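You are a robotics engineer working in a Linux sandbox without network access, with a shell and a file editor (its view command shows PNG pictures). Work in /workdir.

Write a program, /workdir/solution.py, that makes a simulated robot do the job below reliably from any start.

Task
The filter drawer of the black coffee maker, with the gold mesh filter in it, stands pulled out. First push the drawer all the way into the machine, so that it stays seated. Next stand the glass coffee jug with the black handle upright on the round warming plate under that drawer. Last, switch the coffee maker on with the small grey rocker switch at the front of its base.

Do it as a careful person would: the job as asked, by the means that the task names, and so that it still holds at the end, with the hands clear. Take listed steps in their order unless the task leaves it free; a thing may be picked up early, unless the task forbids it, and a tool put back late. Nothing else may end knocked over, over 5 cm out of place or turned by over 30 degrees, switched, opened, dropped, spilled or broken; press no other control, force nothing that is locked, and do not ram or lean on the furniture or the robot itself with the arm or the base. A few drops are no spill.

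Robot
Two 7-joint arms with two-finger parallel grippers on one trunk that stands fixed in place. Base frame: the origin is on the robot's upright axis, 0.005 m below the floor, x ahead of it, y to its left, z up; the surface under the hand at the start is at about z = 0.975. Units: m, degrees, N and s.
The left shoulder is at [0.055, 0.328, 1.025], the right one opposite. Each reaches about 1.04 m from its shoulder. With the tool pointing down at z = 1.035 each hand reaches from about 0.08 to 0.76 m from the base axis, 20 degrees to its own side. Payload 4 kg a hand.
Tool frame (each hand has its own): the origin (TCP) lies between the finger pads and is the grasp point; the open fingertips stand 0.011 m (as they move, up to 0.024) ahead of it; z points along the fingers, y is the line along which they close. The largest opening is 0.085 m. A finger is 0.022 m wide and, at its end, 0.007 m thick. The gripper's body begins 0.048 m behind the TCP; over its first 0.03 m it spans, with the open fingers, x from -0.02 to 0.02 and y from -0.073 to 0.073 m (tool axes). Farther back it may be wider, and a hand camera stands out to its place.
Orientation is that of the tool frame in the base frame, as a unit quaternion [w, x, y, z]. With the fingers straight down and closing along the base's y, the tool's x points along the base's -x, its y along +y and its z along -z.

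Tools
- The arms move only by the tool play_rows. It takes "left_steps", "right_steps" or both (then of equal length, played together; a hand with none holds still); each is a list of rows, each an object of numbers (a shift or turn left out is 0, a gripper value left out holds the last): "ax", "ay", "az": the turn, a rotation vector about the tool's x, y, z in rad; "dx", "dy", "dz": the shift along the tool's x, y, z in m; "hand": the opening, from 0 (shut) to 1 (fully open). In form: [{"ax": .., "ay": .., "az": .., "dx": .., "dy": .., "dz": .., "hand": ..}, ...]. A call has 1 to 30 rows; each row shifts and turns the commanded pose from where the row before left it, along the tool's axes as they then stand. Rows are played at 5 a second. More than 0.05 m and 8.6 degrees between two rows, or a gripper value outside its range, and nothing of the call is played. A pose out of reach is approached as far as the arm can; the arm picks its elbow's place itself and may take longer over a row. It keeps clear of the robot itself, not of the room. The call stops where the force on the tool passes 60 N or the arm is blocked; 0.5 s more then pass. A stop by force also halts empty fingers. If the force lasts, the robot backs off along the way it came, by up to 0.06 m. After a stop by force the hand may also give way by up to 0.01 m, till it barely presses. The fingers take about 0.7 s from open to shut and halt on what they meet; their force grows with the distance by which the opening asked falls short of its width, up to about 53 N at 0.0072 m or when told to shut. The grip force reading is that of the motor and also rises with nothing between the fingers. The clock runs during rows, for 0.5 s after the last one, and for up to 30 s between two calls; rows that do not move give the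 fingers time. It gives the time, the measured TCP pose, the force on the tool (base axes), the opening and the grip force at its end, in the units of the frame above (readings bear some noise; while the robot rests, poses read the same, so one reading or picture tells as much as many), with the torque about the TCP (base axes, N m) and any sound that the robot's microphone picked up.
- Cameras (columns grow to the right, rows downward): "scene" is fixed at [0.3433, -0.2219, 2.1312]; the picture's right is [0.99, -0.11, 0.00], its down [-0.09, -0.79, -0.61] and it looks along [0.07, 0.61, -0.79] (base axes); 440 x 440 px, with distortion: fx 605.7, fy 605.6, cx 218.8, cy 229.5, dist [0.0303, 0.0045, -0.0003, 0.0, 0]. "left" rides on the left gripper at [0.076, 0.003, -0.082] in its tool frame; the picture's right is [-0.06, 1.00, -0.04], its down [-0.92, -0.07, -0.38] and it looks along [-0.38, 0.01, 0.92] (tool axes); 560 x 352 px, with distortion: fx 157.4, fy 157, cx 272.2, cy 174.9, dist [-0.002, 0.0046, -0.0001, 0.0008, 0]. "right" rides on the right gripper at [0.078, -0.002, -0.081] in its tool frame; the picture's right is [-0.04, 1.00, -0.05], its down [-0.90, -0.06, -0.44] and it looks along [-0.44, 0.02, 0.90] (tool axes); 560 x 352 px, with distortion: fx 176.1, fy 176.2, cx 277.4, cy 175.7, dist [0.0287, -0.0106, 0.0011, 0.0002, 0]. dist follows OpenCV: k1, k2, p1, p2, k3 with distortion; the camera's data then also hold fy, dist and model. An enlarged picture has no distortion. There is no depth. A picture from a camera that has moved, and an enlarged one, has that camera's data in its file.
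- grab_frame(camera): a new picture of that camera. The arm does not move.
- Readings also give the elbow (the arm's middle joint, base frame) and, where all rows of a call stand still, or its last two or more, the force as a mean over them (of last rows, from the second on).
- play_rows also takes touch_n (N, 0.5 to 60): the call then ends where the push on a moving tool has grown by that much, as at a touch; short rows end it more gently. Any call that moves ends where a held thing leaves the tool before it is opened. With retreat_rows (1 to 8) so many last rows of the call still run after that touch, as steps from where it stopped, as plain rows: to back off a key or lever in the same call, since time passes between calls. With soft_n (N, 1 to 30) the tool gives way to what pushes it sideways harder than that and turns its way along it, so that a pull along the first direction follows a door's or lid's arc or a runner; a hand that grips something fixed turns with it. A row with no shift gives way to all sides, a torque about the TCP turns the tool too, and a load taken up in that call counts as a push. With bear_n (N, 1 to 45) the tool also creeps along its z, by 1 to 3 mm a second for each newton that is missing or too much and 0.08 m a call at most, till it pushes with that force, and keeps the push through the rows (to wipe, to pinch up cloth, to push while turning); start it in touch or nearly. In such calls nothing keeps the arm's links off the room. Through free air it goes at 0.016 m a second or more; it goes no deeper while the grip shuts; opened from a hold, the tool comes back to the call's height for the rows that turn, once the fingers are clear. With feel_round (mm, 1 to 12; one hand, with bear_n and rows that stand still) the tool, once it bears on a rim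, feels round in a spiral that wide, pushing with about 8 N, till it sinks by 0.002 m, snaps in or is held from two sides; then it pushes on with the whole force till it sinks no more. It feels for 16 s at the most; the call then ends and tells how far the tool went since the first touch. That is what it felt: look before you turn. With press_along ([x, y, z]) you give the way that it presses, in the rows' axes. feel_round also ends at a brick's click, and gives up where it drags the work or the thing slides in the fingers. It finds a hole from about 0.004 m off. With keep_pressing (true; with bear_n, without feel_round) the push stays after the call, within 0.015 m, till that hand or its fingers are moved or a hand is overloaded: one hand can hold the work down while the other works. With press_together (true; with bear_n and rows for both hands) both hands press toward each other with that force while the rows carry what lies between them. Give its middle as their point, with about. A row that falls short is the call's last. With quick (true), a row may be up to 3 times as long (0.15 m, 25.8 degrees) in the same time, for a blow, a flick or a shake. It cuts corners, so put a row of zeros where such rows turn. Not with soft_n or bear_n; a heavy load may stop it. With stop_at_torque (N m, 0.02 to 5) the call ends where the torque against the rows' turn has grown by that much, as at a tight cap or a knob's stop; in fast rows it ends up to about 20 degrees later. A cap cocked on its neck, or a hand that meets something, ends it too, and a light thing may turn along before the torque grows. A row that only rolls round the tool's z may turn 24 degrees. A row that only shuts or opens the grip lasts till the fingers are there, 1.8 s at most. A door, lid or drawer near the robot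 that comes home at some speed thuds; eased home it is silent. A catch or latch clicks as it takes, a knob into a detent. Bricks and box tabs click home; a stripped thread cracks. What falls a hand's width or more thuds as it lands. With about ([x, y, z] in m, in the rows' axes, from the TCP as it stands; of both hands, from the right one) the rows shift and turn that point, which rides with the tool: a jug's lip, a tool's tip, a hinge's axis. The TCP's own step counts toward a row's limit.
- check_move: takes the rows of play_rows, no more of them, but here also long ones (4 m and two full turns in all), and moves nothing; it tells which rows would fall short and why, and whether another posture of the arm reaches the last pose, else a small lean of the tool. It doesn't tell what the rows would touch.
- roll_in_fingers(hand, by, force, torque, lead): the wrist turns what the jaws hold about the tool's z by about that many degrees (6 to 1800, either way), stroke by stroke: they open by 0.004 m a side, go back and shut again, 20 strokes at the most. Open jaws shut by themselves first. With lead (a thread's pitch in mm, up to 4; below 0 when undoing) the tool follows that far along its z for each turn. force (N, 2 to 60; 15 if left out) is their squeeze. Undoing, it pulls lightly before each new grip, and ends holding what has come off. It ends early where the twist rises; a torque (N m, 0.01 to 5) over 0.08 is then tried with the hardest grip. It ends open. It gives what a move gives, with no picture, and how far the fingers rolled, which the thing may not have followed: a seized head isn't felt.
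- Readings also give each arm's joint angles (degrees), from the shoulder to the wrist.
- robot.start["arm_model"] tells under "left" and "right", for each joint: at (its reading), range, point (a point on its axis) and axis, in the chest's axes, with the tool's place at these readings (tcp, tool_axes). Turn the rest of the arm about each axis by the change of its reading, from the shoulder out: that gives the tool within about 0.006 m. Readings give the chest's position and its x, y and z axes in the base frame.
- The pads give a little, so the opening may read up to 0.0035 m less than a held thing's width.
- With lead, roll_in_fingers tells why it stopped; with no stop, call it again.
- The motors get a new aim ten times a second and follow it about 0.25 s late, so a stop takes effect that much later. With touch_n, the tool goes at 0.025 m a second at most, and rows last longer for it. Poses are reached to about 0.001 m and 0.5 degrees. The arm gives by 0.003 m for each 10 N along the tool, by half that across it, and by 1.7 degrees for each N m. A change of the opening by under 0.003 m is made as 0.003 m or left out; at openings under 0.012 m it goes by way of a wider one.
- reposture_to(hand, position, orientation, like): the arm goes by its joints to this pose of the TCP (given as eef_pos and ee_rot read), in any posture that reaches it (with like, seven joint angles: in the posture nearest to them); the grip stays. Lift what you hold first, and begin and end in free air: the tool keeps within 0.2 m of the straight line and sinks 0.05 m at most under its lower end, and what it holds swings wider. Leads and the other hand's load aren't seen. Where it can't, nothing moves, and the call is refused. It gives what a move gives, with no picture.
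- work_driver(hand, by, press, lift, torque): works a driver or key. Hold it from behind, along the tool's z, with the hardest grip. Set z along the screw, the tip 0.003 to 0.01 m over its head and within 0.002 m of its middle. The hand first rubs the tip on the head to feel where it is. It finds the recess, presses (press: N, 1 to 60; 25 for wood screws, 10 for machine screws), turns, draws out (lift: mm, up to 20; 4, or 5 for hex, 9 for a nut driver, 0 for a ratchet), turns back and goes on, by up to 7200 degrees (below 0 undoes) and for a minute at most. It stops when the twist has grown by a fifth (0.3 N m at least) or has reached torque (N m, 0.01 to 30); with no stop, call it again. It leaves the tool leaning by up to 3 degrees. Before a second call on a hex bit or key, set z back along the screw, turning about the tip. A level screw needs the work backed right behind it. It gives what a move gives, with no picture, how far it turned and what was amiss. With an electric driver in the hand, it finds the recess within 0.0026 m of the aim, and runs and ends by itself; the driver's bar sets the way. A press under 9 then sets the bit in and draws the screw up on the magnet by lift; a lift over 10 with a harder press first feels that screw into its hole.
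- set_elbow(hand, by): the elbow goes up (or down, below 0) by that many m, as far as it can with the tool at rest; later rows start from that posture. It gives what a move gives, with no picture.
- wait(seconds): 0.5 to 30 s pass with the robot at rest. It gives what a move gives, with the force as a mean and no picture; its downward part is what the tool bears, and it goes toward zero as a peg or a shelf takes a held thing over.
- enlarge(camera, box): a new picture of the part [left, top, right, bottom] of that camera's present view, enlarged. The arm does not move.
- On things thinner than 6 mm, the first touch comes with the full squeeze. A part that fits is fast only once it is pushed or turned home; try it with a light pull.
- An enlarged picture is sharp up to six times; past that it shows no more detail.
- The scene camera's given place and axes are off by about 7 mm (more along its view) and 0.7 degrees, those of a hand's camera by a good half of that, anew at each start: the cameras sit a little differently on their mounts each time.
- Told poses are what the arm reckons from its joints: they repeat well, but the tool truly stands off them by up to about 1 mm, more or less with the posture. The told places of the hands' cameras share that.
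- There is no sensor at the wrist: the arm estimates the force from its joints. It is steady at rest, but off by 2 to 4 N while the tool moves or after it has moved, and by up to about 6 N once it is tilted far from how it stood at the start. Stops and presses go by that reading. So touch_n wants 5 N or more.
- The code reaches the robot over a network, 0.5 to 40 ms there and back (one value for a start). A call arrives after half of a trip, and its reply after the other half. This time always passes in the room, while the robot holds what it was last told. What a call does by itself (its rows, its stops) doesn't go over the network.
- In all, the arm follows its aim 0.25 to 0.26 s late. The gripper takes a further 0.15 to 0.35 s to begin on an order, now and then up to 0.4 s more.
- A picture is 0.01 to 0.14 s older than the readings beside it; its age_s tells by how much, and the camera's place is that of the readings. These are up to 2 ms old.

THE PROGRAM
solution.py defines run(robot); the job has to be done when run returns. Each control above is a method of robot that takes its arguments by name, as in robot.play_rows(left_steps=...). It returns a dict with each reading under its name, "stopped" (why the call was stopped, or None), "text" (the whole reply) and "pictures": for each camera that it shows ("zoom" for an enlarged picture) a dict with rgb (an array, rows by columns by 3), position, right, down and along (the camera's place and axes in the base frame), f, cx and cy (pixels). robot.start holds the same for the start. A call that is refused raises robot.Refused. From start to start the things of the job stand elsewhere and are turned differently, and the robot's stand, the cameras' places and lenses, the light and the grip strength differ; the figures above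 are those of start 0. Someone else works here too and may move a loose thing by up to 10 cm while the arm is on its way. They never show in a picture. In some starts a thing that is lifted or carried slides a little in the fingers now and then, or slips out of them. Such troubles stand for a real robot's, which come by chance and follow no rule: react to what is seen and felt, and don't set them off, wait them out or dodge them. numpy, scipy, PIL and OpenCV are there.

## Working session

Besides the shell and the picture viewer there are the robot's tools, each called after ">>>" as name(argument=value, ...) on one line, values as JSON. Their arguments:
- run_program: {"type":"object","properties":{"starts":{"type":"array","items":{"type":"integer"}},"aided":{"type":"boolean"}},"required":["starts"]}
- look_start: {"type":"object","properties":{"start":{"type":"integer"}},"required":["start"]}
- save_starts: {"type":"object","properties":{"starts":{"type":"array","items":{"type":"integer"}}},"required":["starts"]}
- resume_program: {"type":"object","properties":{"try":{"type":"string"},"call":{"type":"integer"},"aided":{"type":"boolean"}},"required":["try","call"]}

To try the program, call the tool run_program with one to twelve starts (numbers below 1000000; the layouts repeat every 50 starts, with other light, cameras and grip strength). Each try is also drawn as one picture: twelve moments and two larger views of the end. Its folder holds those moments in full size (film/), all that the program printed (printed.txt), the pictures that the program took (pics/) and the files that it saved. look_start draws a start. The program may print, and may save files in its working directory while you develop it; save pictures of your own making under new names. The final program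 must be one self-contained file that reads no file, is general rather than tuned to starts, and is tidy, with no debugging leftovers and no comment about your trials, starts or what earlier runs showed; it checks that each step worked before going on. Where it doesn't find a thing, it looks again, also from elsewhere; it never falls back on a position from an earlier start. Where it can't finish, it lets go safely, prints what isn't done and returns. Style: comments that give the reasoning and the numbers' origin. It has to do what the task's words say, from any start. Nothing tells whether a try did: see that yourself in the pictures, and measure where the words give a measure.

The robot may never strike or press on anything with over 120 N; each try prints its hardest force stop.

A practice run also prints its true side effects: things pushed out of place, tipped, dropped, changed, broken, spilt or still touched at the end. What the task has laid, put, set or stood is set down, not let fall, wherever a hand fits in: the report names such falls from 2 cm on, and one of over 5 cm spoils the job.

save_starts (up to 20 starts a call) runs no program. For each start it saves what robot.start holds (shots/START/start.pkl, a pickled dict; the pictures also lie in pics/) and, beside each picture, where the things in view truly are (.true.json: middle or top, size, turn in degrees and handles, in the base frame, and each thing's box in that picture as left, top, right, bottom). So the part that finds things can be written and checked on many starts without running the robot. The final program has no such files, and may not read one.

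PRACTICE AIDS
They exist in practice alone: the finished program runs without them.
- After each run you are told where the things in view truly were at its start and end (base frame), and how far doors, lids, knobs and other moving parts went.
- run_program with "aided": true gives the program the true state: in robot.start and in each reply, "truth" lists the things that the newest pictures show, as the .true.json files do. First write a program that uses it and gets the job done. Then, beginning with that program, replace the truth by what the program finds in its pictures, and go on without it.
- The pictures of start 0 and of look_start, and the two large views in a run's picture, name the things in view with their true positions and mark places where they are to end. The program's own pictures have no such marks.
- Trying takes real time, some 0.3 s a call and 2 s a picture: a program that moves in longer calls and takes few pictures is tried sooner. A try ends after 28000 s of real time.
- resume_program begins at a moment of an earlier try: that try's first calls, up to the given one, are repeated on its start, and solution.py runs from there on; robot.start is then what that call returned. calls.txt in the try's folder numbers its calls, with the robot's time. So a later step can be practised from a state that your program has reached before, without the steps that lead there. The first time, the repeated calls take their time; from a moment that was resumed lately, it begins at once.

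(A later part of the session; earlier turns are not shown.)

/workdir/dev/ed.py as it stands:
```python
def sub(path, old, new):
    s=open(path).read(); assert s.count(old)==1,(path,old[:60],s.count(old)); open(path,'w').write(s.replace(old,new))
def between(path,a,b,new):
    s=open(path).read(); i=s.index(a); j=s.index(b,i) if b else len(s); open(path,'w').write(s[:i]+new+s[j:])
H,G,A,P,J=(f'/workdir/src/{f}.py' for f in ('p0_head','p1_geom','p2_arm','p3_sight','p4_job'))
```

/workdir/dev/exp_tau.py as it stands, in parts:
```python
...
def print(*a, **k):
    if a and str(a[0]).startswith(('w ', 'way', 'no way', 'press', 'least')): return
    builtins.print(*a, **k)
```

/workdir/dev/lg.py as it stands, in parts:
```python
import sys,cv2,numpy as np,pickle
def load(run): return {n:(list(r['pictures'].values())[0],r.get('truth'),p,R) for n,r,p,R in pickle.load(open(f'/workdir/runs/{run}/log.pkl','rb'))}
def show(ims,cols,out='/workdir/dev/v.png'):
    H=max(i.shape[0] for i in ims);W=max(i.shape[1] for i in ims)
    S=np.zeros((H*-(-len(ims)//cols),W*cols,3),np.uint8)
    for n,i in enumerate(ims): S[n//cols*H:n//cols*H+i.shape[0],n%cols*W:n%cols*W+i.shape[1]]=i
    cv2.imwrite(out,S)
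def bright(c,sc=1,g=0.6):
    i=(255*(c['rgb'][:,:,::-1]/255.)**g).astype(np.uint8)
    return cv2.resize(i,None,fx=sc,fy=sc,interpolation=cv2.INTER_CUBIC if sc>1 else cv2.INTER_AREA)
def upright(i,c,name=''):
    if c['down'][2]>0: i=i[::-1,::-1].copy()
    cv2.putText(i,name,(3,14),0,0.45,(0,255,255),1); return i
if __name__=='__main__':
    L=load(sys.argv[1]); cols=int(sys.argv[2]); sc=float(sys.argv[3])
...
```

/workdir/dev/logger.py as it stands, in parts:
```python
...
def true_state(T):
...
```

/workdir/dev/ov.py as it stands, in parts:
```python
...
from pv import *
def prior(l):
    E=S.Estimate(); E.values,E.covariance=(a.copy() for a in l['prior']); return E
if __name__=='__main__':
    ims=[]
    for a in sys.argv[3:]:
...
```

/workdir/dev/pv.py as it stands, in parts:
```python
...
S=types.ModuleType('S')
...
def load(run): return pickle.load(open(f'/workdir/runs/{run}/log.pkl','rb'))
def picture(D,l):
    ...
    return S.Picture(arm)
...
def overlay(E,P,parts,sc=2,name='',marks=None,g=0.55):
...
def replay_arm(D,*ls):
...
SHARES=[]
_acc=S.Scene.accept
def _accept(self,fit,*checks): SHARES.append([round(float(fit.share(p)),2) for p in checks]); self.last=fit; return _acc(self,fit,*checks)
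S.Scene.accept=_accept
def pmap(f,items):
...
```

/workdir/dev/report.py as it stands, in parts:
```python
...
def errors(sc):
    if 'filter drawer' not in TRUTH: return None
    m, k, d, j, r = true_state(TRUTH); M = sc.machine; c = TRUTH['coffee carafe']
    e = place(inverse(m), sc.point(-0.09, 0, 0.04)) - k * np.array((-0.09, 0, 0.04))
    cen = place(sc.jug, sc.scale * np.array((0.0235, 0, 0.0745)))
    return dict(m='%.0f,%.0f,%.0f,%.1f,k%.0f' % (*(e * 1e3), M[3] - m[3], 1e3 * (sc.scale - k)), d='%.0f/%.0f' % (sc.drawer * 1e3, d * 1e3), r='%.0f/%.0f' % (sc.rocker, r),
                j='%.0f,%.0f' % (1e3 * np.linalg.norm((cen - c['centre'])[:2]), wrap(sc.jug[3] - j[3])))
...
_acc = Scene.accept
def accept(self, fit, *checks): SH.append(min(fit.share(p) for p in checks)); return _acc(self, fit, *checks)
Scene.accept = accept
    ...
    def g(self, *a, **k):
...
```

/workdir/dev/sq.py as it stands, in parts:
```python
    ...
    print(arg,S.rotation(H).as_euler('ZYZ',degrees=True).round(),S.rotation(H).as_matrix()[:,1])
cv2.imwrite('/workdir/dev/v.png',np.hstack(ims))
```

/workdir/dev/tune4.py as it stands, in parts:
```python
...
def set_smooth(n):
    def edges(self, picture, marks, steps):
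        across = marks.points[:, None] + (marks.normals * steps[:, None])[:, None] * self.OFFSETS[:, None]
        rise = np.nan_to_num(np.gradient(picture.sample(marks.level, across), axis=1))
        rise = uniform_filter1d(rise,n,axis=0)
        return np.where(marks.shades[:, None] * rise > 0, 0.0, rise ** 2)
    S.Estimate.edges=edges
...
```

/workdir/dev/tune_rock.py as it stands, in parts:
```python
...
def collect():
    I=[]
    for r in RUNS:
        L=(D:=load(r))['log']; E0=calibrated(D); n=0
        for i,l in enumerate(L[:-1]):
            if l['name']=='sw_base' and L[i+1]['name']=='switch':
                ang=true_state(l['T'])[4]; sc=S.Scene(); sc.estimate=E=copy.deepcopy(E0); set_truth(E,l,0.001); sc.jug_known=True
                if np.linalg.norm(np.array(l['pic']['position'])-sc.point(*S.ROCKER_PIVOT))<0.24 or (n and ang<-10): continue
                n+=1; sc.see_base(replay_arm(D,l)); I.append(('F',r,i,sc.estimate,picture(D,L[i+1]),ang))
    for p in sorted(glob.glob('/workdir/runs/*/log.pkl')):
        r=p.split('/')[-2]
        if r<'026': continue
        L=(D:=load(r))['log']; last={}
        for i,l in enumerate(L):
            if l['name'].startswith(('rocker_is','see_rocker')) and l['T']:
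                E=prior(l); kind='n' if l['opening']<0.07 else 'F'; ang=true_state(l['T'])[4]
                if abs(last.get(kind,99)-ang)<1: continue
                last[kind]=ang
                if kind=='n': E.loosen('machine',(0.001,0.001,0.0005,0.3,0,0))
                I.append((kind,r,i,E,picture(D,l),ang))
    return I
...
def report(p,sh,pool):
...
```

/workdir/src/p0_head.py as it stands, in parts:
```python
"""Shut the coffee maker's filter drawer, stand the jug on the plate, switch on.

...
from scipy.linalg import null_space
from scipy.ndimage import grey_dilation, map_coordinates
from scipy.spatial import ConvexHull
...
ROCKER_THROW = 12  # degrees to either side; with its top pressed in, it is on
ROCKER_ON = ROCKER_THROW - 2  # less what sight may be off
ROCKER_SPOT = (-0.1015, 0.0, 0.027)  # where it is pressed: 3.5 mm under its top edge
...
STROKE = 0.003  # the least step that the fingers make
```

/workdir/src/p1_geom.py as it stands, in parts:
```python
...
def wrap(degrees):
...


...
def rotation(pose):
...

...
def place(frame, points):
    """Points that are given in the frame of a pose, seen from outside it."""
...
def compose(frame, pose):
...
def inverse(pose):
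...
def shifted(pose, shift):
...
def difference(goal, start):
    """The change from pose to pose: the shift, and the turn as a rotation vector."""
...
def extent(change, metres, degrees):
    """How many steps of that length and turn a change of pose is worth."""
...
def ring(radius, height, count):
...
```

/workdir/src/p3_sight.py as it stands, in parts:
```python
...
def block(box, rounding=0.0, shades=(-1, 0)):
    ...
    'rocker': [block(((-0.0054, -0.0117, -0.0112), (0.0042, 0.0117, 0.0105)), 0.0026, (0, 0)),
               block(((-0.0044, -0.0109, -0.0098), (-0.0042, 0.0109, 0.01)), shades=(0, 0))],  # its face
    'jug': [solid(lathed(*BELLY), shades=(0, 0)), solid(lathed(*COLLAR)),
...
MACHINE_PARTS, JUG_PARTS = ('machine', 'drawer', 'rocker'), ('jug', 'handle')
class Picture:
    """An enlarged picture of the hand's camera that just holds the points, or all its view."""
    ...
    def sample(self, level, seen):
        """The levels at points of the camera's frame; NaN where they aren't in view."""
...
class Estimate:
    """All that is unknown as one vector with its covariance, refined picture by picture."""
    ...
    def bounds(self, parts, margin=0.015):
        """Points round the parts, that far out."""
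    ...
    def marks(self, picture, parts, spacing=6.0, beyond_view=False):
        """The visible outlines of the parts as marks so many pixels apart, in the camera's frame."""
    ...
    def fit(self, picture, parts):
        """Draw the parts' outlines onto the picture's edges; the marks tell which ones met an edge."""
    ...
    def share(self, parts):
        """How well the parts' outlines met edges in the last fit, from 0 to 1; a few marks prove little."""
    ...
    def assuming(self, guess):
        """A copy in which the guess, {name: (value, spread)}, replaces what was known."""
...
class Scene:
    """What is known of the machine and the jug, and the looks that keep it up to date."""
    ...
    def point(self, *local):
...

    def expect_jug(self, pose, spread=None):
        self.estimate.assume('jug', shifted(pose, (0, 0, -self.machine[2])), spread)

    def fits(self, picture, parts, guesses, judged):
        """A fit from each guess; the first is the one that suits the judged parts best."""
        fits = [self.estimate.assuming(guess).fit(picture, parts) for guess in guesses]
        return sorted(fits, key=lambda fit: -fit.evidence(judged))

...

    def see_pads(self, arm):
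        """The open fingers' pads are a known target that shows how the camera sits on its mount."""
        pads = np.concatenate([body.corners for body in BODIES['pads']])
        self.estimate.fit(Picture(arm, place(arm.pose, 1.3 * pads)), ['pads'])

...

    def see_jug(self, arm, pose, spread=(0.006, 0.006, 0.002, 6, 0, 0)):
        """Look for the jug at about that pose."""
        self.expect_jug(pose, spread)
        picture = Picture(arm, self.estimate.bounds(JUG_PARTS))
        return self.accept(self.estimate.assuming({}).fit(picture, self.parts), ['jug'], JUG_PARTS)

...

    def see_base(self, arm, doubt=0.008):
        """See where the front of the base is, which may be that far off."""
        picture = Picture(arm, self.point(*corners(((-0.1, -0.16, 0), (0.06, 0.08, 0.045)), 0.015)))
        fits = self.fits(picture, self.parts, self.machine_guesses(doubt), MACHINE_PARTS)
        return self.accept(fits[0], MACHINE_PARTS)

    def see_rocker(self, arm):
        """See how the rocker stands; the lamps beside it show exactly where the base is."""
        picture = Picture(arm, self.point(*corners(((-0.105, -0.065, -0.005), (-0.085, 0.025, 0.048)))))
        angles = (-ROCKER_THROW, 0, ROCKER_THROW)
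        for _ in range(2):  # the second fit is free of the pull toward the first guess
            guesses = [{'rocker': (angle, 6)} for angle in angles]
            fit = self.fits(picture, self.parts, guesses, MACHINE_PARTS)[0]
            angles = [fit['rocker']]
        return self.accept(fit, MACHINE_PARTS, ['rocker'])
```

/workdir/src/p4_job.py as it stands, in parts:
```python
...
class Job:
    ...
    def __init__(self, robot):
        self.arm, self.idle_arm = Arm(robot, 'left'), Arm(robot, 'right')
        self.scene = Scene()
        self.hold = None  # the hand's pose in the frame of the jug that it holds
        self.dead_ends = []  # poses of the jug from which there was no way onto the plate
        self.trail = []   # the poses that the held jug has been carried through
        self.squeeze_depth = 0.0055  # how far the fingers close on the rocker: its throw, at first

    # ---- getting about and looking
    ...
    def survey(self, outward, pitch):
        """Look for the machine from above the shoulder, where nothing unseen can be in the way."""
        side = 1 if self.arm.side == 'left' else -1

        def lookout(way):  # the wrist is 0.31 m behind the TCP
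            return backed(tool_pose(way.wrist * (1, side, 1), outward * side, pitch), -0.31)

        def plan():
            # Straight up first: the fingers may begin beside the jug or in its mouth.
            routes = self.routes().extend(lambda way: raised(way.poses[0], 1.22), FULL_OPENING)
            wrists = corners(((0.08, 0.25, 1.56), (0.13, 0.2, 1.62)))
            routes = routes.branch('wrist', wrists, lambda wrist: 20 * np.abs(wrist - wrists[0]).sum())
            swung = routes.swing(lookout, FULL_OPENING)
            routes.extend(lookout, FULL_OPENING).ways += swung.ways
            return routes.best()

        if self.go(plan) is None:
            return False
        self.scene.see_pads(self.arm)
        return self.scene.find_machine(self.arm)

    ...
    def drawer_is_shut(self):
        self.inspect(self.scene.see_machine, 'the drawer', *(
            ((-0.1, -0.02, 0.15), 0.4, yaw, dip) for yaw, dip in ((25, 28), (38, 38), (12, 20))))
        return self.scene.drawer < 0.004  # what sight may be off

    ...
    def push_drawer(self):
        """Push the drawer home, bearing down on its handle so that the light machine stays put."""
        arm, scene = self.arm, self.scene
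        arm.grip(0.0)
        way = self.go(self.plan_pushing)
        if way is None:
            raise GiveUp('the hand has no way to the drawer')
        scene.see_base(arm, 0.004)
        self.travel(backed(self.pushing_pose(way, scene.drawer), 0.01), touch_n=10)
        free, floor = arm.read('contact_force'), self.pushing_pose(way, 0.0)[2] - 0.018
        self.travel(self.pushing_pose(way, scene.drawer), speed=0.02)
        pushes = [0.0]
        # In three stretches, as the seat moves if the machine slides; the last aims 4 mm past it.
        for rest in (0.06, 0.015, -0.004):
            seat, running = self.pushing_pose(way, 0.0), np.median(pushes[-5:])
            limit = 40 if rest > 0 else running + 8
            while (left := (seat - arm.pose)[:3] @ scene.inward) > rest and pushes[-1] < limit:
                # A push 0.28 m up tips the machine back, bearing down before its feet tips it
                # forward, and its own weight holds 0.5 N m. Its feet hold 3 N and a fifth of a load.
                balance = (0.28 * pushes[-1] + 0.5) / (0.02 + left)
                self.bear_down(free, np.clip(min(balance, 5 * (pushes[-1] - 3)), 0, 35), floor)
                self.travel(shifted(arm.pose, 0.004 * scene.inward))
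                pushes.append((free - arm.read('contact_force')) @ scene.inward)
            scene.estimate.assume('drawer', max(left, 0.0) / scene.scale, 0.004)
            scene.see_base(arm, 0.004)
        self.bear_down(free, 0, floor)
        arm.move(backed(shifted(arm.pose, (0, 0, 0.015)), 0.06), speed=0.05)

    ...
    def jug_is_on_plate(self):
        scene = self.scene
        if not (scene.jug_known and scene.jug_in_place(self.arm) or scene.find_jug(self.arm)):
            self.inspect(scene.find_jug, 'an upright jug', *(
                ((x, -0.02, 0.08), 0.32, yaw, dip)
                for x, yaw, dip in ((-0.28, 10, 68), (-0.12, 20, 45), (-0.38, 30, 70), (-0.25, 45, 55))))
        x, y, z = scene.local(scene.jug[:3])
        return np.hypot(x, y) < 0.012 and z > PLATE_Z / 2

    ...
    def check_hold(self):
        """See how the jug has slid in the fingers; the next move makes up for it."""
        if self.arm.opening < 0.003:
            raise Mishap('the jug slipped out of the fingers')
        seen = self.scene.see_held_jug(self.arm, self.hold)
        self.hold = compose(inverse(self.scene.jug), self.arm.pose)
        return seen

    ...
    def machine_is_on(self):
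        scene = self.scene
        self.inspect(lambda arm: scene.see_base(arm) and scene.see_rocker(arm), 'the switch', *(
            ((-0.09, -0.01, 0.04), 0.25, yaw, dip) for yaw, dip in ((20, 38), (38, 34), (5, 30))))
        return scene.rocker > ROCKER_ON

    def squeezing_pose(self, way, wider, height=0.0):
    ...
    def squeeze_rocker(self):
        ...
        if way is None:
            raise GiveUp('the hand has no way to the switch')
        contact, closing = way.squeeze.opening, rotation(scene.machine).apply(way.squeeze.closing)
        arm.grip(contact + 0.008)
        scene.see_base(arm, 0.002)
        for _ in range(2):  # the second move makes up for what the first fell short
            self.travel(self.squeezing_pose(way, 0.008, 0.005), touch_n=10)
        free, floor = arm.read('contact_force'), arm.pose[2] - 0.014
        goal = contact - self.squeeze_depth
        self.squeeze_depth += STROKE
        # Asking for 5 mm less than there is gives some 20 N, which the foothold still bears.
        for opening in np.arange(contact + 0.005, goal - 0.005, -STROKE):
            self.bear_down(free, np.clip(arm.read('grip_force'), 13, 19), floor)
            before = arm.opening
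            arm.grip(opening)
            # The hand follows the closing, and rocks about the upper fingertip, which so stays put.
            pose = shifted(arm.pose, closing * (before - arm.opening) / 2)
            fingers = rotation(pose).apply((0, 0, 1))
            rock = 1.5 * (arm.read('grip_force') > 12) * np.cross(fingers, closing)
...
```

```bash
cd /workdir && cat > /tmp/e.py <<'EOF'
import sys; sys.path.insert(0,'/workdir/dev')
from ed import *
sub(P,"block(((-0.0044, -0.0109, -0.0098), (-0.0042, 0.0109, 0.01)), shades=(0, 0))],  # its face","block(((-0.0056, -0.0109, -0.0098), (-0.0054, 0.0109, 0.0108)), shades=(0, 1))],  # its face")
sub(P,"""            fit = self.fits(picture, self.parts, guesses, MACHINE_PARTS)[0]
            angles""","""            fit = max(self.fits(picture, self.parts, guesses, ['rocker']),
                      key=lambda fit: fit.share(['rocker']))
            angles""")
sub(H,"ROCKER_ON = ROCKER_THROW - 2 ","ROCKER_ON = ROCKER_THROW - 1.5 ")
sub(J,"        self.squeeze_depth = 0.0055  # how far the fingers close on the rocker: its throw, at first\n","        self.squeeze_count = 0\n")
sub(J,"""        goal = contact - self.squeeze_depth
        self.squeeze_depth += STROKE
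""","""        goal = contact - 0.0055 - STROKE * self.squeeze_count  # the rocker's throw takes 5.5 mm
        self.squeeze_count += 1
""")
sub(J,"        return scene.rocker > ROCKER_ON\n","        return self.squeeze_count > 0 and scene.rocker > ROCKER_ON\n")
EOF
python3 /tmp/e.py; cd dev; export OMP_NUM_THREADS=1; cat > replay.py <<'EOF'
"""Replay all logged looks with the present code: replay.py [kinds] [run prefixes]"""
from ov import *
import os
from scipy.ndimage import uniform_filter1d
def set_smooth(n):
    def edges(self, picture, marks, steps):
        across = marks.points[:, None] + (marks.normals * steps[:, None])[:, None] * self.OFFSETS[:, None]
        rise = uniform_filter1d(np.nan_to_num(np.gradient(picture.sample(marks.level, across), axis=1)),n,axis=0)
        return np.where(marks.shades[:, None] * rise > 0, 0.0, rise ** 2)
    S.Estimate.edges=edges
def errors(sc,T):
    m,k,d,j,r=true_state(T); c=T['coffee carafe']
    e=S.place(S.inverse(m),sc.point(-0.09,0,0.04))-k*np.array((-0.09,0,0.04)); cen=S.place(sc.jug,sc.scale*np.array((0.0235,0,0.0745)))
    return [1e3*np.linalg.norm(e),sc.machine[3]-m[3],1e3*(sc.drawer-d),1e3*np.linalg.norm((cen-c['centre'])[:2]),float(S.wrap(sc.jug[3]-j[3])),sc.rocker-r]
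def items(prefixes,kinds):
    out=[]
    for p in sorted(glob.glob('/workdir/runs/*/log.pkl')):
        r=p.split('/')[-2]
        if not r.startswith(tuple(prefixes)): continue
        L=load(r)['log']; i=0
        while i<len(L):
            nm=L[i]['name'].split('<'); n={'see_machine':3,'find_jug':2,'find_machine':2}.get(nm[0],1)
            kind={'see_machine':'M','find_jug':'F','see_base':'B','see_rocker':'R','find_machine':'S'}.get(nm[0]) or ('H' if 'see_held_jug' in nm else 'J' if 'jug' in nm[0] else '?')
            if kind in kinds and 'filter drawer' in L[i]['T']: out.append((kind,r,i))
            i+=n
    return out
CACHE={}
def one(a):
    kind,r,i=a
    if r not in CACHE: CACHE.clear(); CACHE[r]=load(r)
    D=CACHE[r]; L=D['log']; l=L[i]; sc=S.Scene(); sc.estimate=prior(l); sc.jug_known=bool(sc.estimate['jug'].any()); arm=replay_arm(D,*L[i:i+5]); SHARES.clear()
    if kind in'JH': ok=sc.see_jug(arm,sc.jug,None)
    elif kind=='B': ok=sc.see_base(arm,0.004 if 'push' in l['name'] else 0.002 if 'squeeze' in l['name'] else 0.008)
    else: ok=getattr(sc,{'M':'see_machine','F':'find_jug','R':'see_rocker','S':'find_machine'}[kind])(arm)
    if not ok: sc.estimate=sc.last
    one.sc=sc
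    return [ok,min(SHARES[-1]),*errors(sc,l['T'])]
COLS={'M':[2,3,4],'S':[2,3,4],'B':[2,3],'F':[5,6],'J':[5,6],'H':[5,6],'R':[7]}
if __name__=='__main__':
    if os.environ.get('SM'): set_smooth(int(os.environ['SM']))
    I=items(sys.argv[2:],sys.argv[1]); R=np.array(pmap(one,I),float)
    for k in sys.argv[1]:
        sel=[j for j,x in enumerate(I) if x[0]==k]; X=R[sel]; g=X[X[:,0]>0]
        if not sel: continue
        print(k,len(X),'ok',len(g),'share',np.percentile(g[:,1],(0,10,50)),'err50/90/100',*(np.percentile(np.abs(g[:,c]),(50,90,100)).round(1) for c in COLS[k]))
        print('   ',*(f"{I[j][1][:3]}/{I[j][1][9:]}#{I[j][2]}{'' if R[j,0] else '!'}:{R[j,1]:.2f},"+','.join(f'{R[j,c]:.0f}' for c in COLS[k]) for j in sel if not R[j,0] or np.abs(R[j,COLS[k]]).max()>5))
EOF
timeout 280 python3 replay.py FJH 028 029 030 031 032; SM=3 timeout 280 python3 replay.py FJH 028 029 030 031 032
```

```text
F 26 ok 25 share [0.7  0.78 0.85] err50/90/100 [1.  2.3 4.6] [0.2 0.6 0.8]
    031/5#16!:0.00,41,108
J 90 ok 72 share [0.72 0.79 0.87] err50/90/100 [1.1 2.4 5.3] [0.3 0.8 1.9]
    028/13#18!:0.42,38,1 028/13#19!:0.30,58,1 028/37#24!:0.23,65,-2 028/37#25!:0.22,68,0 030/3#18!:0.38,37,2 030/3#19!:0.28,77,6 031/1#18!:0.51,54,3 031/1#19!:0.48,53,3 031/4#18!:0.23,63,-4 031/4#19!:0.24,63,-4 031/6#19:0.89,5,-2 031/6#23!:0.67,2,-0 031/6#26!:0.36,53,1 031/6#27!:0.35,53,1 031/6#38!:0.54,8,1 031/7#18!:0.22,65,3 031/7#19!:0.25,62,-3 031/8#18!:0.46,62,5 031/8#19!:0.36,85,-7
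H 79 ok 73 share [0.69 0.79 0.88] err50/90/100 [1.3 2.8 4.9] [0.4 0.8 5.3]
    028/13#24!:0.65,4,1 028/37#29:0.79,3,-5 028/37#30:0.84,2,-5 031/10#19!:0.46,9,-6 031/10#20!:0.53,6,-6 031/10#23!:0.64,2,0 031/10#24!:0.60,2,-0 031/6#32!:0.66,0,1
F 26 ok 26 share [0.77 0.77 0.83] err50/90/100 [1.2 2.8 5.7] [ 0.2  0.7 13.4]
    031/4#20:0.80,6,-13
J 90 ok 72 share [0.71 0.77 0.87] err50/90/100 [1.1 2.5 5.3] [0.3 0.8 1.9]
    028/13#18!:0.40,38,1 028/13#19!:0.24,58,1 028/37#24!:0.18,62,-2 028/37#25!:0.19,67,2 030/3#18!:0.24,51,2 030/3#19!:0.25,70,-2 031/1#18!:0.40,51,4 031/1#19!:0.33,55,4 031/4#18!:0.20,64,-1 031/4#19!:0.22,63,-1 031/6#19:0.89,5,-2 031/6#23!:0.63,2,-0 031/6#26!:0.36,54,1 031/6#27!:0.34,54,1 031/6#38!:0.54,8,1 031/7#18!:0.17,64,4 031/7#19!:0.18,64,2 031/8#18!:0.41,64,6 031/8#19!:0.34,82,-12
H 79 ok 74 share [0.69 0.77 0.88] err50/90/100 [1.3 2.9 4.5] [0.4 0.8 5.3]
    028/37#29:0.81,2,-5 031/10#19!:0.42,12,-6 031/10#20!:0.50,7,-6 031/10#23!:0.61,2,-0 031/10#24!:0.52,2,-0 031/6#32!:0.66,0,1
```

```bash
cd /workdir/dev && export OMP_NUM_THREADS=1; cat > rv.py <<'EOF'
"""rv.py cols scale RUN KINDidx ...: replay those looks and draw the fit (red: marks off edges)."""
from replay import *
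if os.environ.get('SM'): set_smooth(int(os.environ['SM']))
ims=[]; PICS=[]
_fit=S.Estimate.fit
def fit(self,picture,parts): self.pic=picture; return _fit(self,picture,parts)
S.Estimate.fit=fit
for a in sys.argv[3:]:
    if 'start' in a: r=a; continue
    res=one((a[0],r,int(a[1:]))); E=one.sc.last; print(r,a,np.array(res,float),{p:round(E.share([p]),2) for p in set(map(str,E.fitted.parts))})
    ims.append(overlay(E,E.pic,(),float(sys.argv[2]),f'{r} {a}',E.fitted))
show(ims,int(sys.argv[1]))
EOF
timeout 200 python3 rv.py 3 1.1 031_start10 H19 H23 H24 031_start6 J23 H32 J38
```

```text
031_start10 H19 [ 0.    0.46  3.68 -0.19 -3.06  8.9  -6.19 11.6 ] {'jug': np.float32(0.46), 'handle': np.float32(0.73), 'machine': np.float32(0.84)}
031_start10 H23 [ 0.    0.64  3.42 -0.19 -3.19  1.83  0.02 11.6 ] {'jug': np.float32(0.64), 'handle': np.float32(0.88), 'machine': np.float32(0.92)}
031_start10 H24 [ 0.    0.6   3.46 -0.19 -3.19  1.67 -0.2  11.6 ] {'jug': np.float32(0.6), 'handle': np.float32(0.89), 'machine': np.float32(0.92)}
031_start6 J23 [ 0.    0.67  2.24  0.65 -1.19  2.23 -0.33 12.  ] {'jug': np.float32(0.67), 'handle': np.float32(0.93), 'machine': np.float32(0.88)}
031_start6 H32 [ 0.    0.66  2.04  0.58 -1.17  0.21  0.56 12.  ] {'jug': np.float32(0.66), 'handle': np.float32(0.92), 'machine': np.float32(0.92)}
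031_start6 J38 [ 0.    0.54  1.25  0.41 -1.19  7.88  0.96 12.  ] {'jug': np.float32(0.54), 'handle': np.float32(0.89), 'drawer': np.float32(0.74), 'machine': np.float32(0.82)}
```

View /workdir/dev/v.png

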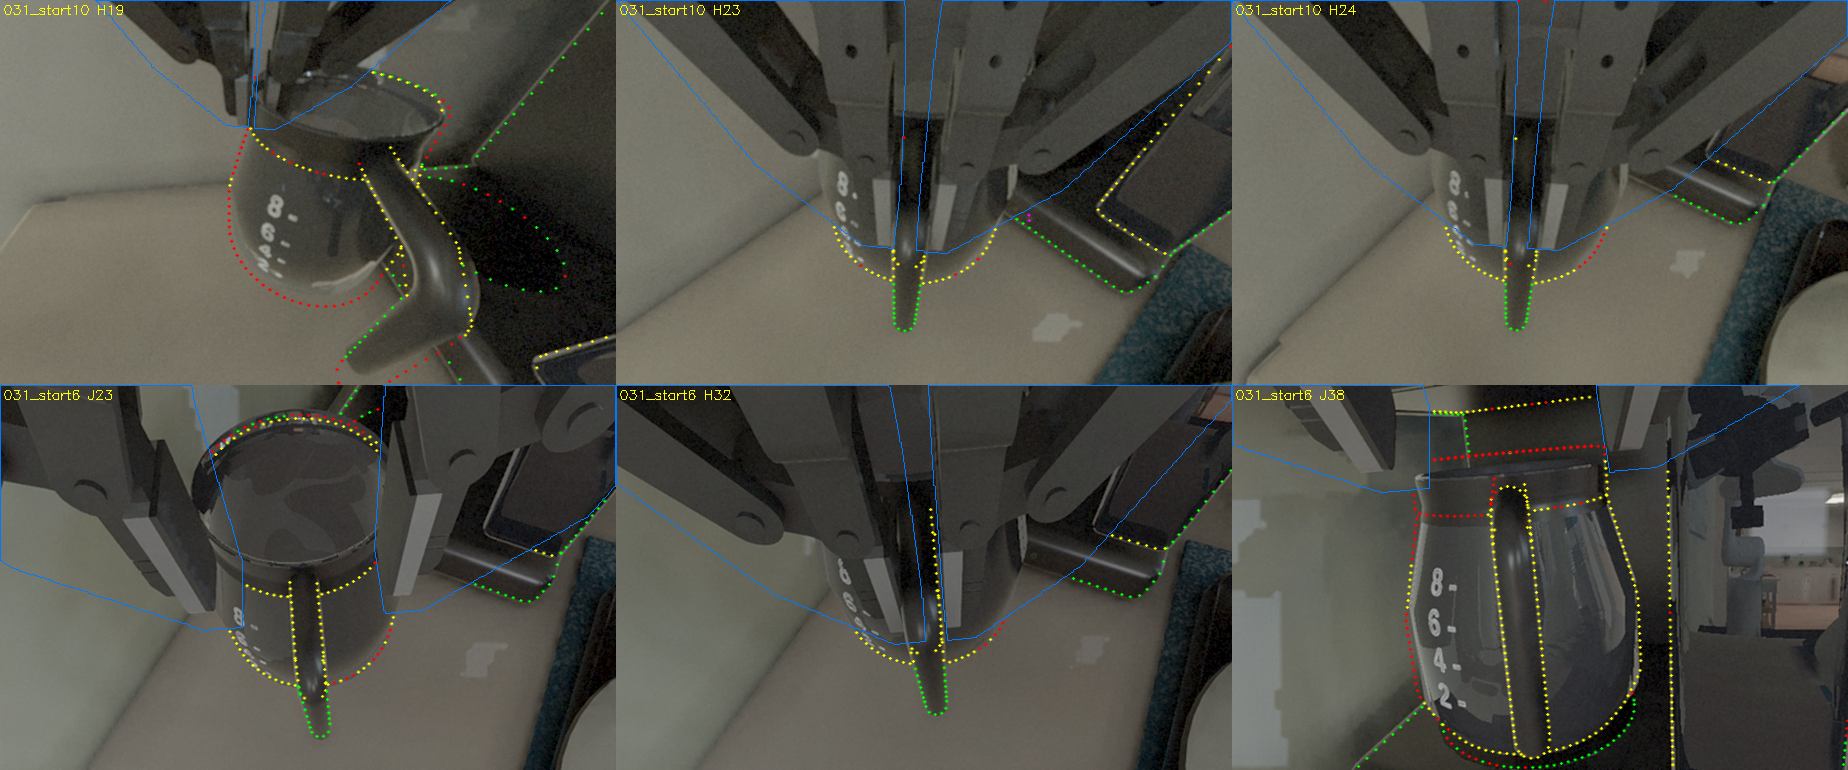

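```bash
cd /workdir/dev && export OMP_NUM_THREADS=1; cat tj.py; python3 - <<'EOF'
from pv import *
D=load('031_start6'); L=D['log']; print(len(D['tr']),[ (i,round(l['clock'])) for i,l in enumerate(L) if i>30])
print([ (i,round(t['clock'])) for i,t in enumerate(D['tr'])][-45:])
print(L[38]['T']['coffee carafe'],L[38]['T']['warming plate'])
EOF
cat ../runs/031_start6/printed.txt | head -20
```

```text
from pv import *
D=load(sys.argv[1]); m,k,*_=true_state(D['log'][3]['T']); R=S.rotation(m).inv(); last=None
for i,t in list(enumerate(D['tr']))[int(sys.argv[2]):int(sys.argv[3]) if len(sys.argv)>3 else None]:
    c=t['T'].get('coffee carafe'); loc=lambda p:(S.place(S.inverse(m),p)/k*1000).round().astype(int)
    H=S.compose(S.inverse(m),t['pose'])
    print(i,len(t['rows']),*loc(t['pose'][:3]),'a',*H[3:].round().astype(int),'g%.0f w%.1f'%(t.get('gf',0),t['w']*1e3),'F',*R.apply(-t['F']).round().astype(int),*(('j',*loc(c['centre'])[:2],round((c['foot_top_z'][0]-m[2])*1e3),round(float(S.wrap(c['yaw']-90-m[3]))),c['tilt']) if c else ''),t['heard'] or '')
113 [(31, 158), (32, 162), (33, 175), (34, 179), (35, 185), (36, 188), (37, 195), (38, 201), (39, 201), (40, 201), (41, 209), (42, 209)]
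[(68, 128), (69, 128), (70, 129), (71, 130), (72, 131), (73, 131), (74, 134), (75, 135), (76, 141), (77, 152), (78, 156), (79, 157), (80, 158), (81, 160), (82, 160), (83, 161), (84, 162), (85, 163), (86, 164), (87, 165), (88, 166), (89, 166), (90, 167), (91, 168), (92, 169), (93, 169), (94, 170), (95, 171), (96, 172), (97, 174), (98, 175), (99, 179), (100, 182), (101, 184), (102, 185), (103, 186), (104, 188), (105, 189), (106, 195), (107, 196), (108, 198), (109, 200), (110, 201), (111, 208), (112, 209)]
{'name': 'coffee carafe', 'centre': [0.699, 0.474, 0.96], 'size': [0.117, 0.159, 0.131], 'yaw': -62.0, 'tilt': 0, 'foot_top_z': [0.895, 1.026], 'handles': [[0.637, 0.441, 0.967]]} {'name': 'warming plate', 'top': [0.719, 0.482, 0.895], 'size': [0.119, 0.119], 'yaw': -86.0}
M89 121/122; M89 121/122; M90 -1/0; FJ73 4,9; 
 place 203 12mm p45 c4.9; swing J!86; Trying again: the jug has been moved
J89 5,-2; - 
 turn -6 12mm p90 c2.4; H69; J!67; 
 place 203 12mm p39 c2.3; J!36 56,-1; Trying again: the jug has been moved
J!35 56,-1; - 
 turn 0 12mm p90 c2.0; H70; H!66; 
 place 203 12mm p39 c2.3; H74; STOP stopped in row 4 (left hand): the force on the tool changed ; J!54; Traceback (most recent call last):
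  File "<frozen runpy>", line 203, in _run_module_as_main
  File "<frozen runpy>", line 88, in _run_code
  File "solution.py", line 1508, in run
    try: _run(Tap(robot))
         ~~~~^^^^^^^^^^^^
  File "solution.py", line 1461, in run
    job.achieve(*steps[0][1:])
    ~~~~~~~~~~~^^^^^^^^^^^^^^^
  File "solution.py", line 1439, in achieve
    if is_done():
```

```bash
cd /workdir/dev && export OMP_NUM_THREADS=1; python3 tj.py 031_start6 99 113; python3 tj.py 030_start3 0 | grep -n "w1[0-9]\.\|w9" | tail -22 | head -16;  timeout 200 python3 rv.py 3 1.1 031_start6 H35 H36 H37 J38 F39
```

```text
99 7 -316 -65 168 a 29 0 129 g0 w49.5 F 2 4 -2 j -198 2 0 -151 0 
100 3 -265 -37 125 a 29 0 129 g0 w49.5 F 0 4 -2 j -198 2 0 -151 0 
101 3 -266 -37 125 a 29 0 129 g68 w12.8 F 1 4 -2 j -198 2 0 -151 0 
102 1 -267 -38 139 a 29 0 129 g68 w12.8 F 1 2 2 j -199 1 13 -151 0 
103 1 -266 -37 140 a 30 0 129 g67 w12.8 F 2 3 2 j -199 2 13 -150 0 
104 3 -267 -47 182 a 29 0 130 g68 w12.8 F 1 2 2 j -199 -9 49 -150 0 
105 1 -267 -46 182 a 30 0 130 g68 w12.8 F 1 2 1 j -200 -7 49 -150 0 
106 10 -93 -37 185 a 23 0 130 g68 w12.8 F 1 2 -3 j -30 -11 38 -157 0 
107 1 -91 -36 182 a 23 0 126 g68 w12.8 F 2 3 -3 j -24 -7 34 -157 4 
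108 4 -92 -37 182 a 23 0 126 g68 w12.8 F 2 4 -3 j -25 -8 33 -157 4 
109 3 -91 -37 181 a 23 0 126 g0 w49.9 F 2 3 -2 j -22 -6 38 -157 0 
110 4 -142 -58 222 a 23 0 126 g0 w49.9 F 1 3 0 j -22 -6 38 -157 0 
111 3 -187 -39 190 a 19 0 145 g0 w49.9 F 1 2 -1 j -22 -6 38 -157 0 
112 3 -187 -39 190 a 19 0 145 g0 w85.1 F 1 2 -1 j -22 -6 38 -157 0 
71:70 3 -400 -46 126 a -15 0 135 g95 w13.2 F 0 -1 3 j -323 -66 1 166 0 
72:71 1 -399 -45 139 a -15 0 135 g96 w13.2 F 0 1 7 j -323 -64 12 166 0 
73:72 5 -321 -41 141 a -2 0 135 g96 w13.2 F -1 0 5 j -253 -45 1 178 0 
74:73 5 -280 7 184 a -1 0 134 g96 w13.2 F 0 -1 7 j -212 4 40 178 0 
75:74 1 -277 7 186 a -1 0 129 g96 w13.2 F 1 0 7 j -203 6 41 179 5 
76:75 11 -99 4 188 a -1 0 129 g96 w13.2 F 0 -2 4 j -23 1 43 179 6 
77:76 1 -97 3 190 a -1 0 129 g96 w13.2 F 0 0 5 j -23 0 44 179 5 
78:77 4 -97 3 181 a -1 0 129 g96 w13.2 F 0 -1 6 j -23 1 37 179 5 
79:78 1 -97 3 180 a -1 0 129 g96 w13.2 F 1 0 6 j -23 0 35 179 5 
80:79 1 -97 3 180 a -1 0 129 g96 w13.2 F 0 0 5 j -22 0 35 179 5 
81:80 1 -97 3 179 a -1 0 129 g96 w13.2 F 0 0 5 j -23 0 34 179 5 
82:81 1 -97 4 178 a -1 0 129 g96 w13.2 F 0 0 4 j -22 1 34 179 5 
83:82 1 -97 4 178 a -1 0 129 g96 w13.2 F -1 -1 2 j -22 1 34 179 6 
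84:83 1 -97 4 178 a -1 0 129 g95 w13.2 F 0 -1 1 j -22 1 34 179 6 
031_start6 H35 [ 1.    0.89  1.94  0.53 -1.16  1.    0.   12.  ] {'handle': np.float32(0.93), 'machine': np.float32(0.91), 'jug': np.float32(0.89), 'drawer': np.float32(0.6)}
031_start6 H36 [ 1.    0.88  1.88  0.52 -1.17  0.57 -0.72 12.  ] {'handle': np.float32(0.94), 'machine': np.float32(0.9), 'jug': np.float32(0.88), 'drawer': np.float32(0.71)}
031_start6 H37 [ 1.    0.74  1.54  0.42 -1.16  3.02 -0.45 12.  ] {'handle': np.float32(0.9), 'machine': np.float32(0.76), 'jug': np.float32(0.74), 'drawer': np.float32(0.37)}
031_start6 J38 [ 0.    0.54  1.25  0.41 -1.19  7.88  0.96 12.  ] {'handle': np.float32(0.89), 'machine': np.float32(0.82), 'jug': np.float32(0.54), 'drawer': np.float32(0.74)}
031_start6 F39 [ 1.    0.87  1.58  0.44 -1.2   0.44 -0.25 12.  ] {'handle': np.float32(0.93), 'machine': np.float32(0.82), 'jug': np.float32(0.87)}
```

View /workdir/dev/v.png

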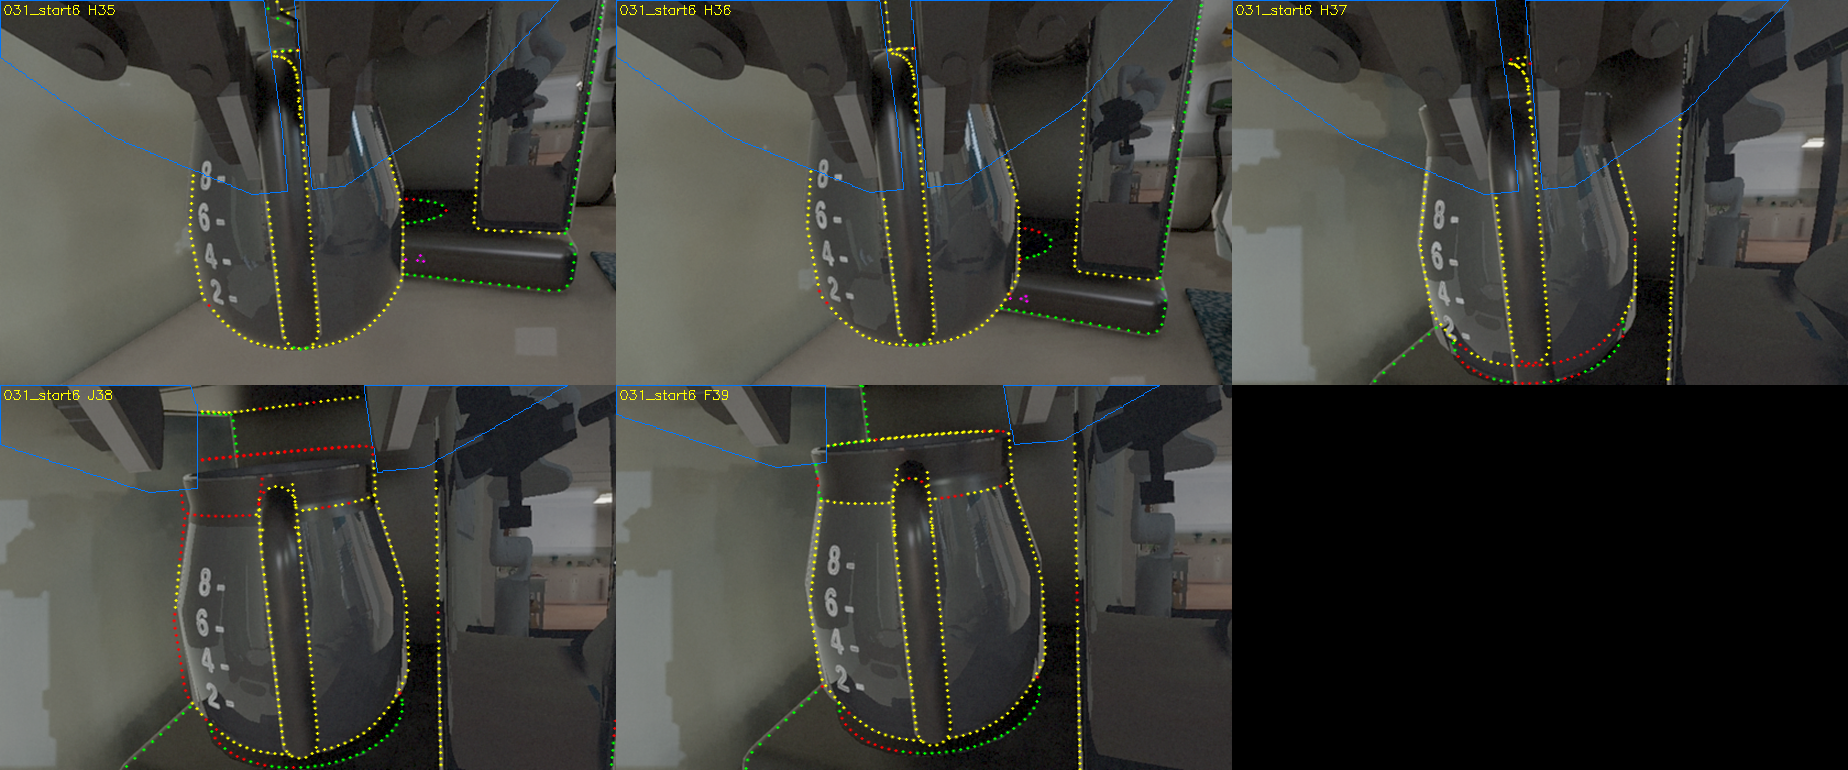

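```bash
cd /workdir/dev && export OMP_NUM_THREADS=1; cat > slides.py <<'EOF'
from pv import *
for p in sorted(glob.glob('/workdir/runs/*/log.pkl')):
    r=p.split('/')[-2]
    if not r.startswith(tuple(sys.argv[1:])): continue
    D=load(r); ref=None; s=''
    for i,t in enumerate(D.get('tr',[])):
        c=t['T'].get('coffee carafe') if isinstance(t.get('T'),dict) else None
        if t['rows'] and 'hand' in t['rows'][0]:
            ref=None
            if t['rows'][0]['hand']==0 and 0.003<t['w']<0.02 and c: ref=(S.place(S.inverse(t['pose']),c['handles'][0]),t['pose'][5]); last=np.zeros(3); lt=0; s+=f" [w{t['w']*1e3:.0f} p{S.wrap(t['pose'][5]-90):.0f}]"
        elif ref is not None and c:
            d=S.rotation(t['pose']).apply(S.place(S.inverse(t['pose']),c['handles'][0])-ref[0])*1e3; d=np.r_[np.hypot(*d[:2]),d[2],0]
            tilt=c['tilt']-abs(S.wrap(t['pose'][5]-ref[1]))
            if np.linalg.norm(d-last)>3 or abs(tilt-lt)>2.5: s+=f' {i}:h{d[0]:.0f},z{d[1]:.0f},t{tilt:.0f}'+'L'*(t['w']<0.003); last=d; lt=tilt
    if ':' in s: print(r,s)
EOF
timeout 500 python3 slides.py 0
```

```text
Traceback (most recent call last):
  File "/workdir/dev/slides.py", line 6, in <module>
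    for i,t in enumerate(D.get('tr',[])):
                         ^^^^^
AttributeError: 'list' object has no attribute 'get'
```

```bash
cd /workdir/dev && export OMP_NUM_THREADS=1; timeout 500 python3 slides.py 011 012 016 017 018 02 03
```

```text
016_start0  [w14 p90] [w14 p39] 87:h4,z-1,t1
016_start13  [w15 p70] 81:h2,z-0,t3 86:h1,z0,t0 [w15 p45]
016_start27  [w13 p90] [w13 p45] 98:h5,z1,t-0
017_start15  [w7 p90] 68:h2,z-9,t-0 69:h7,z-13,t-0 [w14 p39] 79:h6,z-14,t-0
017_start18  [w15 p70] 68:h2,z-0,t3 72:h2,z-0,t-0 [w7 p90] 88:h1,z-1,t4 [w14 p39] 105:h4,z-0,t5 107:h2,z0,t2 [w14 p39]
017_start31  [w7 p90] 67:h1,z-1,t3 70:h0,z-6,t6 [w15 p90] [w15 p39] 100:h3,z-0,t3 101:h8,z1,t-0 102:h8,z1,t3
017_start63  [w15 p70] 69:h2,z-0,t4 70:h4,z-5,t3 72:h5,z-5,t-1 [w15 p45]
018_start0  [w14 p90] 65:h6,z1,t6 68:h3,z0,t2 [w14 p39] 84:h3,z0,t4 88:h3,z0,t1
021_start13  [w8 p90] 79:h2,z-1,t4 [w15 p45]
022_start1  [w13 p90] 66:h3,z1,t3 67:h7,z-1,t6 71:h4,z-1,t2 [w13 p45]
022_start13  [w8 p90] 81:h4,z-5,t4 [w15 p90] [w15 p39]
022_start24  [w13 p90] 64:h8,z-12,t-0 [w13 p45]
022_start37  [w8 p45] 205:h3,z-2,t1 [w15 p55] [w14 p30]
022_start6  [w13 p90] 71:h3,z1,t3 78:h2,z0,t-0 [w13 p39]
027_start27  [w13 p90] 68:h17,z-14,t-0 69:h15,z-16,t0 [w13 p90] [w13 p45] 103:h3,z1,t5 104:h3,z1,t-3
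027_start37  [w15 p55] [w7 p45] 113:h2,z-3,t1 [w14 p45]
028_start37  [w7 p45] 78:h2,z-2,t-0 [w14 p45]
029_start13  [w8 p90] 80:h1,z-1,t3 81:h1,z-1,t0 [w15 p39]
030_start3  [w13 p45] 72:h10,z-14,t-0
031_start1  [w13 p70] 52:h3,z1,t2 66:h3,z1,t-1 [w13 p45]
031_start10  [w7 p65] 58:h1,z0,t3 [w13 p90] [w13 p45]
031_start6  [w13 p90] [w13 p90] [w13 p39] 106:h9,z-16,t-0
031_start7  [w13 p90] 65:h17,z-14,t-1 69:h21,z-12,t-8 [w13 p45]
032_start7  [w13 p90] 64:h9,z-13,t-1 [w13 p45] 80:h7,z-12,t0
```

```bash
cd /workdir && cat > /tmp/e.py <<'EOF'
import sys; sys.path.insert(0,'/workdir/dev')
from ed import *
sub(P,"""        rise = np.nan_to_num(np.gradient(picture.sample(marks.level, across), axis=1))
""","""        rise = np.nan_to_num(np.gradient(picture.sample(marks.level, across), axis=1))
        rise = uniform_filter1d(rise, 3, axis=0)  # an edge goes on to the next mark, grain doesn't
""")
sub(H,"grey_dilation, map_coordinates","grey_dilation, map_coordinates, uniform_filter1d")
between(P,"    def see_jug(self","    def see_base",'''    def jug_guess(self, pose, spread):
        return {'jug': (shifted(pose, (0, 0, -self.machine[2])), spread)}

    def expect_jug(self, pose):
        self.estimate = self.estimate.assuming(self.jug_guess(pose, None))

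    def see_jug(self, arm, guesses):
        """Look for the jug near where it is expected. Its glass often shows but faintly."""
        picture = Picture(arm, self.estimate.bounds(JUG_PARTS))
        fit = self.fits(picture, self.parts, guesses, JUG_PARTS)[0]
        return self.accept(fit, JUG_PARTS, faint=['jug'])

    def jug_in_place(self, arm):
        """See whether the jug stands where it was last seen or set down, and where exactly."""
        expected = self.jug
        return (self.see_jug(arm, [self.jug_guess(expected, (0.006, 0.006, 0.002, 6, 0, 0))])
                and extent(difference(self.jug, expected), 0.012, 10) < 1)

    def see_held_jug(self, arm, hold):
        """Between the pads the jug pivots about the closing line, or it slides down along them."""
        def slips(*sizes):
            return wrap([compose(compose(arm.pose, slip), inverse(hold)) - jug for slip in np.diag(sizes)])

        jug = compose(arm.pose, inverse(hold))
        self.expect_jug(jug)
        return self.see_jug(arm, [
            self.jug_guess(jug, slips(0.003, 0.001, 0.003, 2, 2, 5)),
            self.jug_guess(shifted(jug, (0, 0, -0.01)), slips(0.009, 0.001, 0.009, 2, 2, 2))])

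''')
between(P,"    def expect_jug(self, pose, spread=None)","    def fits(self","")
between(P,"    def accept(self","    def see_pads",'''    def accept(self, fit, *checks, faint=None):
        """Take the fit over if it lays each of those groups of parts on edges."""
        good = all(fit.share(parts) > self.FOUND for parts in checks)
        if good and (faint is None or fit.share(faint) > 0.5):
            self.estimate = fit
        return self.estimate is fit

''')
sub('/workdir/dev/pv.py',"def _accept(self,fit,*checks):","def _accept(self,fit,*checks,**k):")
sub('/workdir/dev/pv.py',"return _acc(self,fit,*checks)","return _acc(self,fit,*checks,**k)")
sub('/workdir/dev/report.py',"def accept(self, fit, *checks):","def accept(self, fit, *checks, **k):")
sub('/workdir/dev/report.py',"return _acc(self, fit, *checks)","return _acc(self, fit, *checks, **k)")
R='/workdir/dev/replay.py'
sub(R,"    if kind in'JH': ok=sc.see_jug(arm,sc.jug,None)\n","    if kind=='J': ok=sc.see_jug(arm,[sc.jug_guess(sc.jug,(0.006, 0.006, 0.002, 6, 0, 0))])\n    elif kind=='H': ok=sc.see_held_jug(arm,S.compose(S.inverse(sc.jug),arm.pose))\n")
sub(R,",sc.rocker-r]",",sc.rocker-r,1e3*(S.place(sc.jug,k*S.ring(0.053,0,24))[:,2].min()-c['foot_top_z'][0]),np.hypot(*sc.jug[4:])-c['tilt']]")
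sub(R,"'J':[5,6],'H':[5,6]","'J':[5,6,8],'H':[5,6,8,9]")
EOF
python3 /tmp/e.py; cd dev; export OMP_NUM_THREADS=1; timeout 500 python3 replay.py JH 027 028 029 030 031 032
```

```text
J 104 ok 86 share [0.76 0.83 0.9 ] err50/90/100 [1.1 2.3 5.3] [0.3 0.8 1.9] [1.  1.9 5.2]
    027/37#27!:0.35,64,0,1 028/13#18!:0.40,38,1,1 028/13#19!:0.24,58,1,1 028/37#24!:0.29,62,-2,2 028/37#25!:0.26,67,2,2 030/3#18!:0.27,51,2,3 030/3#19!:0.25,70,-2,3 031/1#18!:0.47,51,4,2 031/1#19!:0.44,55,4,3 031/4#18!:0.20,64,-1,1 031/4#19!:0.22,63,-1,1 031/6#19:0.91,5,-2,1 031/6#26!:0.42,54,1,0 031/6#27!:0.42,54,1,0 031/6#38!:0.68,8,1,7 031/7#18!:0.17,64,4,2 031/7#19!:0.18,64,2,2 031/7#25:0.83,1,1,5 031/8#18!:0.44,64,6,-1 031/8#19!:0.34,82,-12,-1
H 93 ok 91 share [0.78 0.84 0.91] err50/90/100 [1.2 2.7 5.4] [0.4 0.8 5.7] [0.8 2.5 9.9] [0.4 1.  4.2]
    027/37#32:0.83,2,-6,3,-0 028/27#20:0.84,3,0,-7,0 030/3#25:0.92,3,-0,7,-4 031/10#19!:0.57,8,-6,5,-1 031/10#20!:0.61,3,-6,9,-0 031/10#24:0.81,5,0,-10,1 032/7#24:0.90,2,-1,9,-4
```

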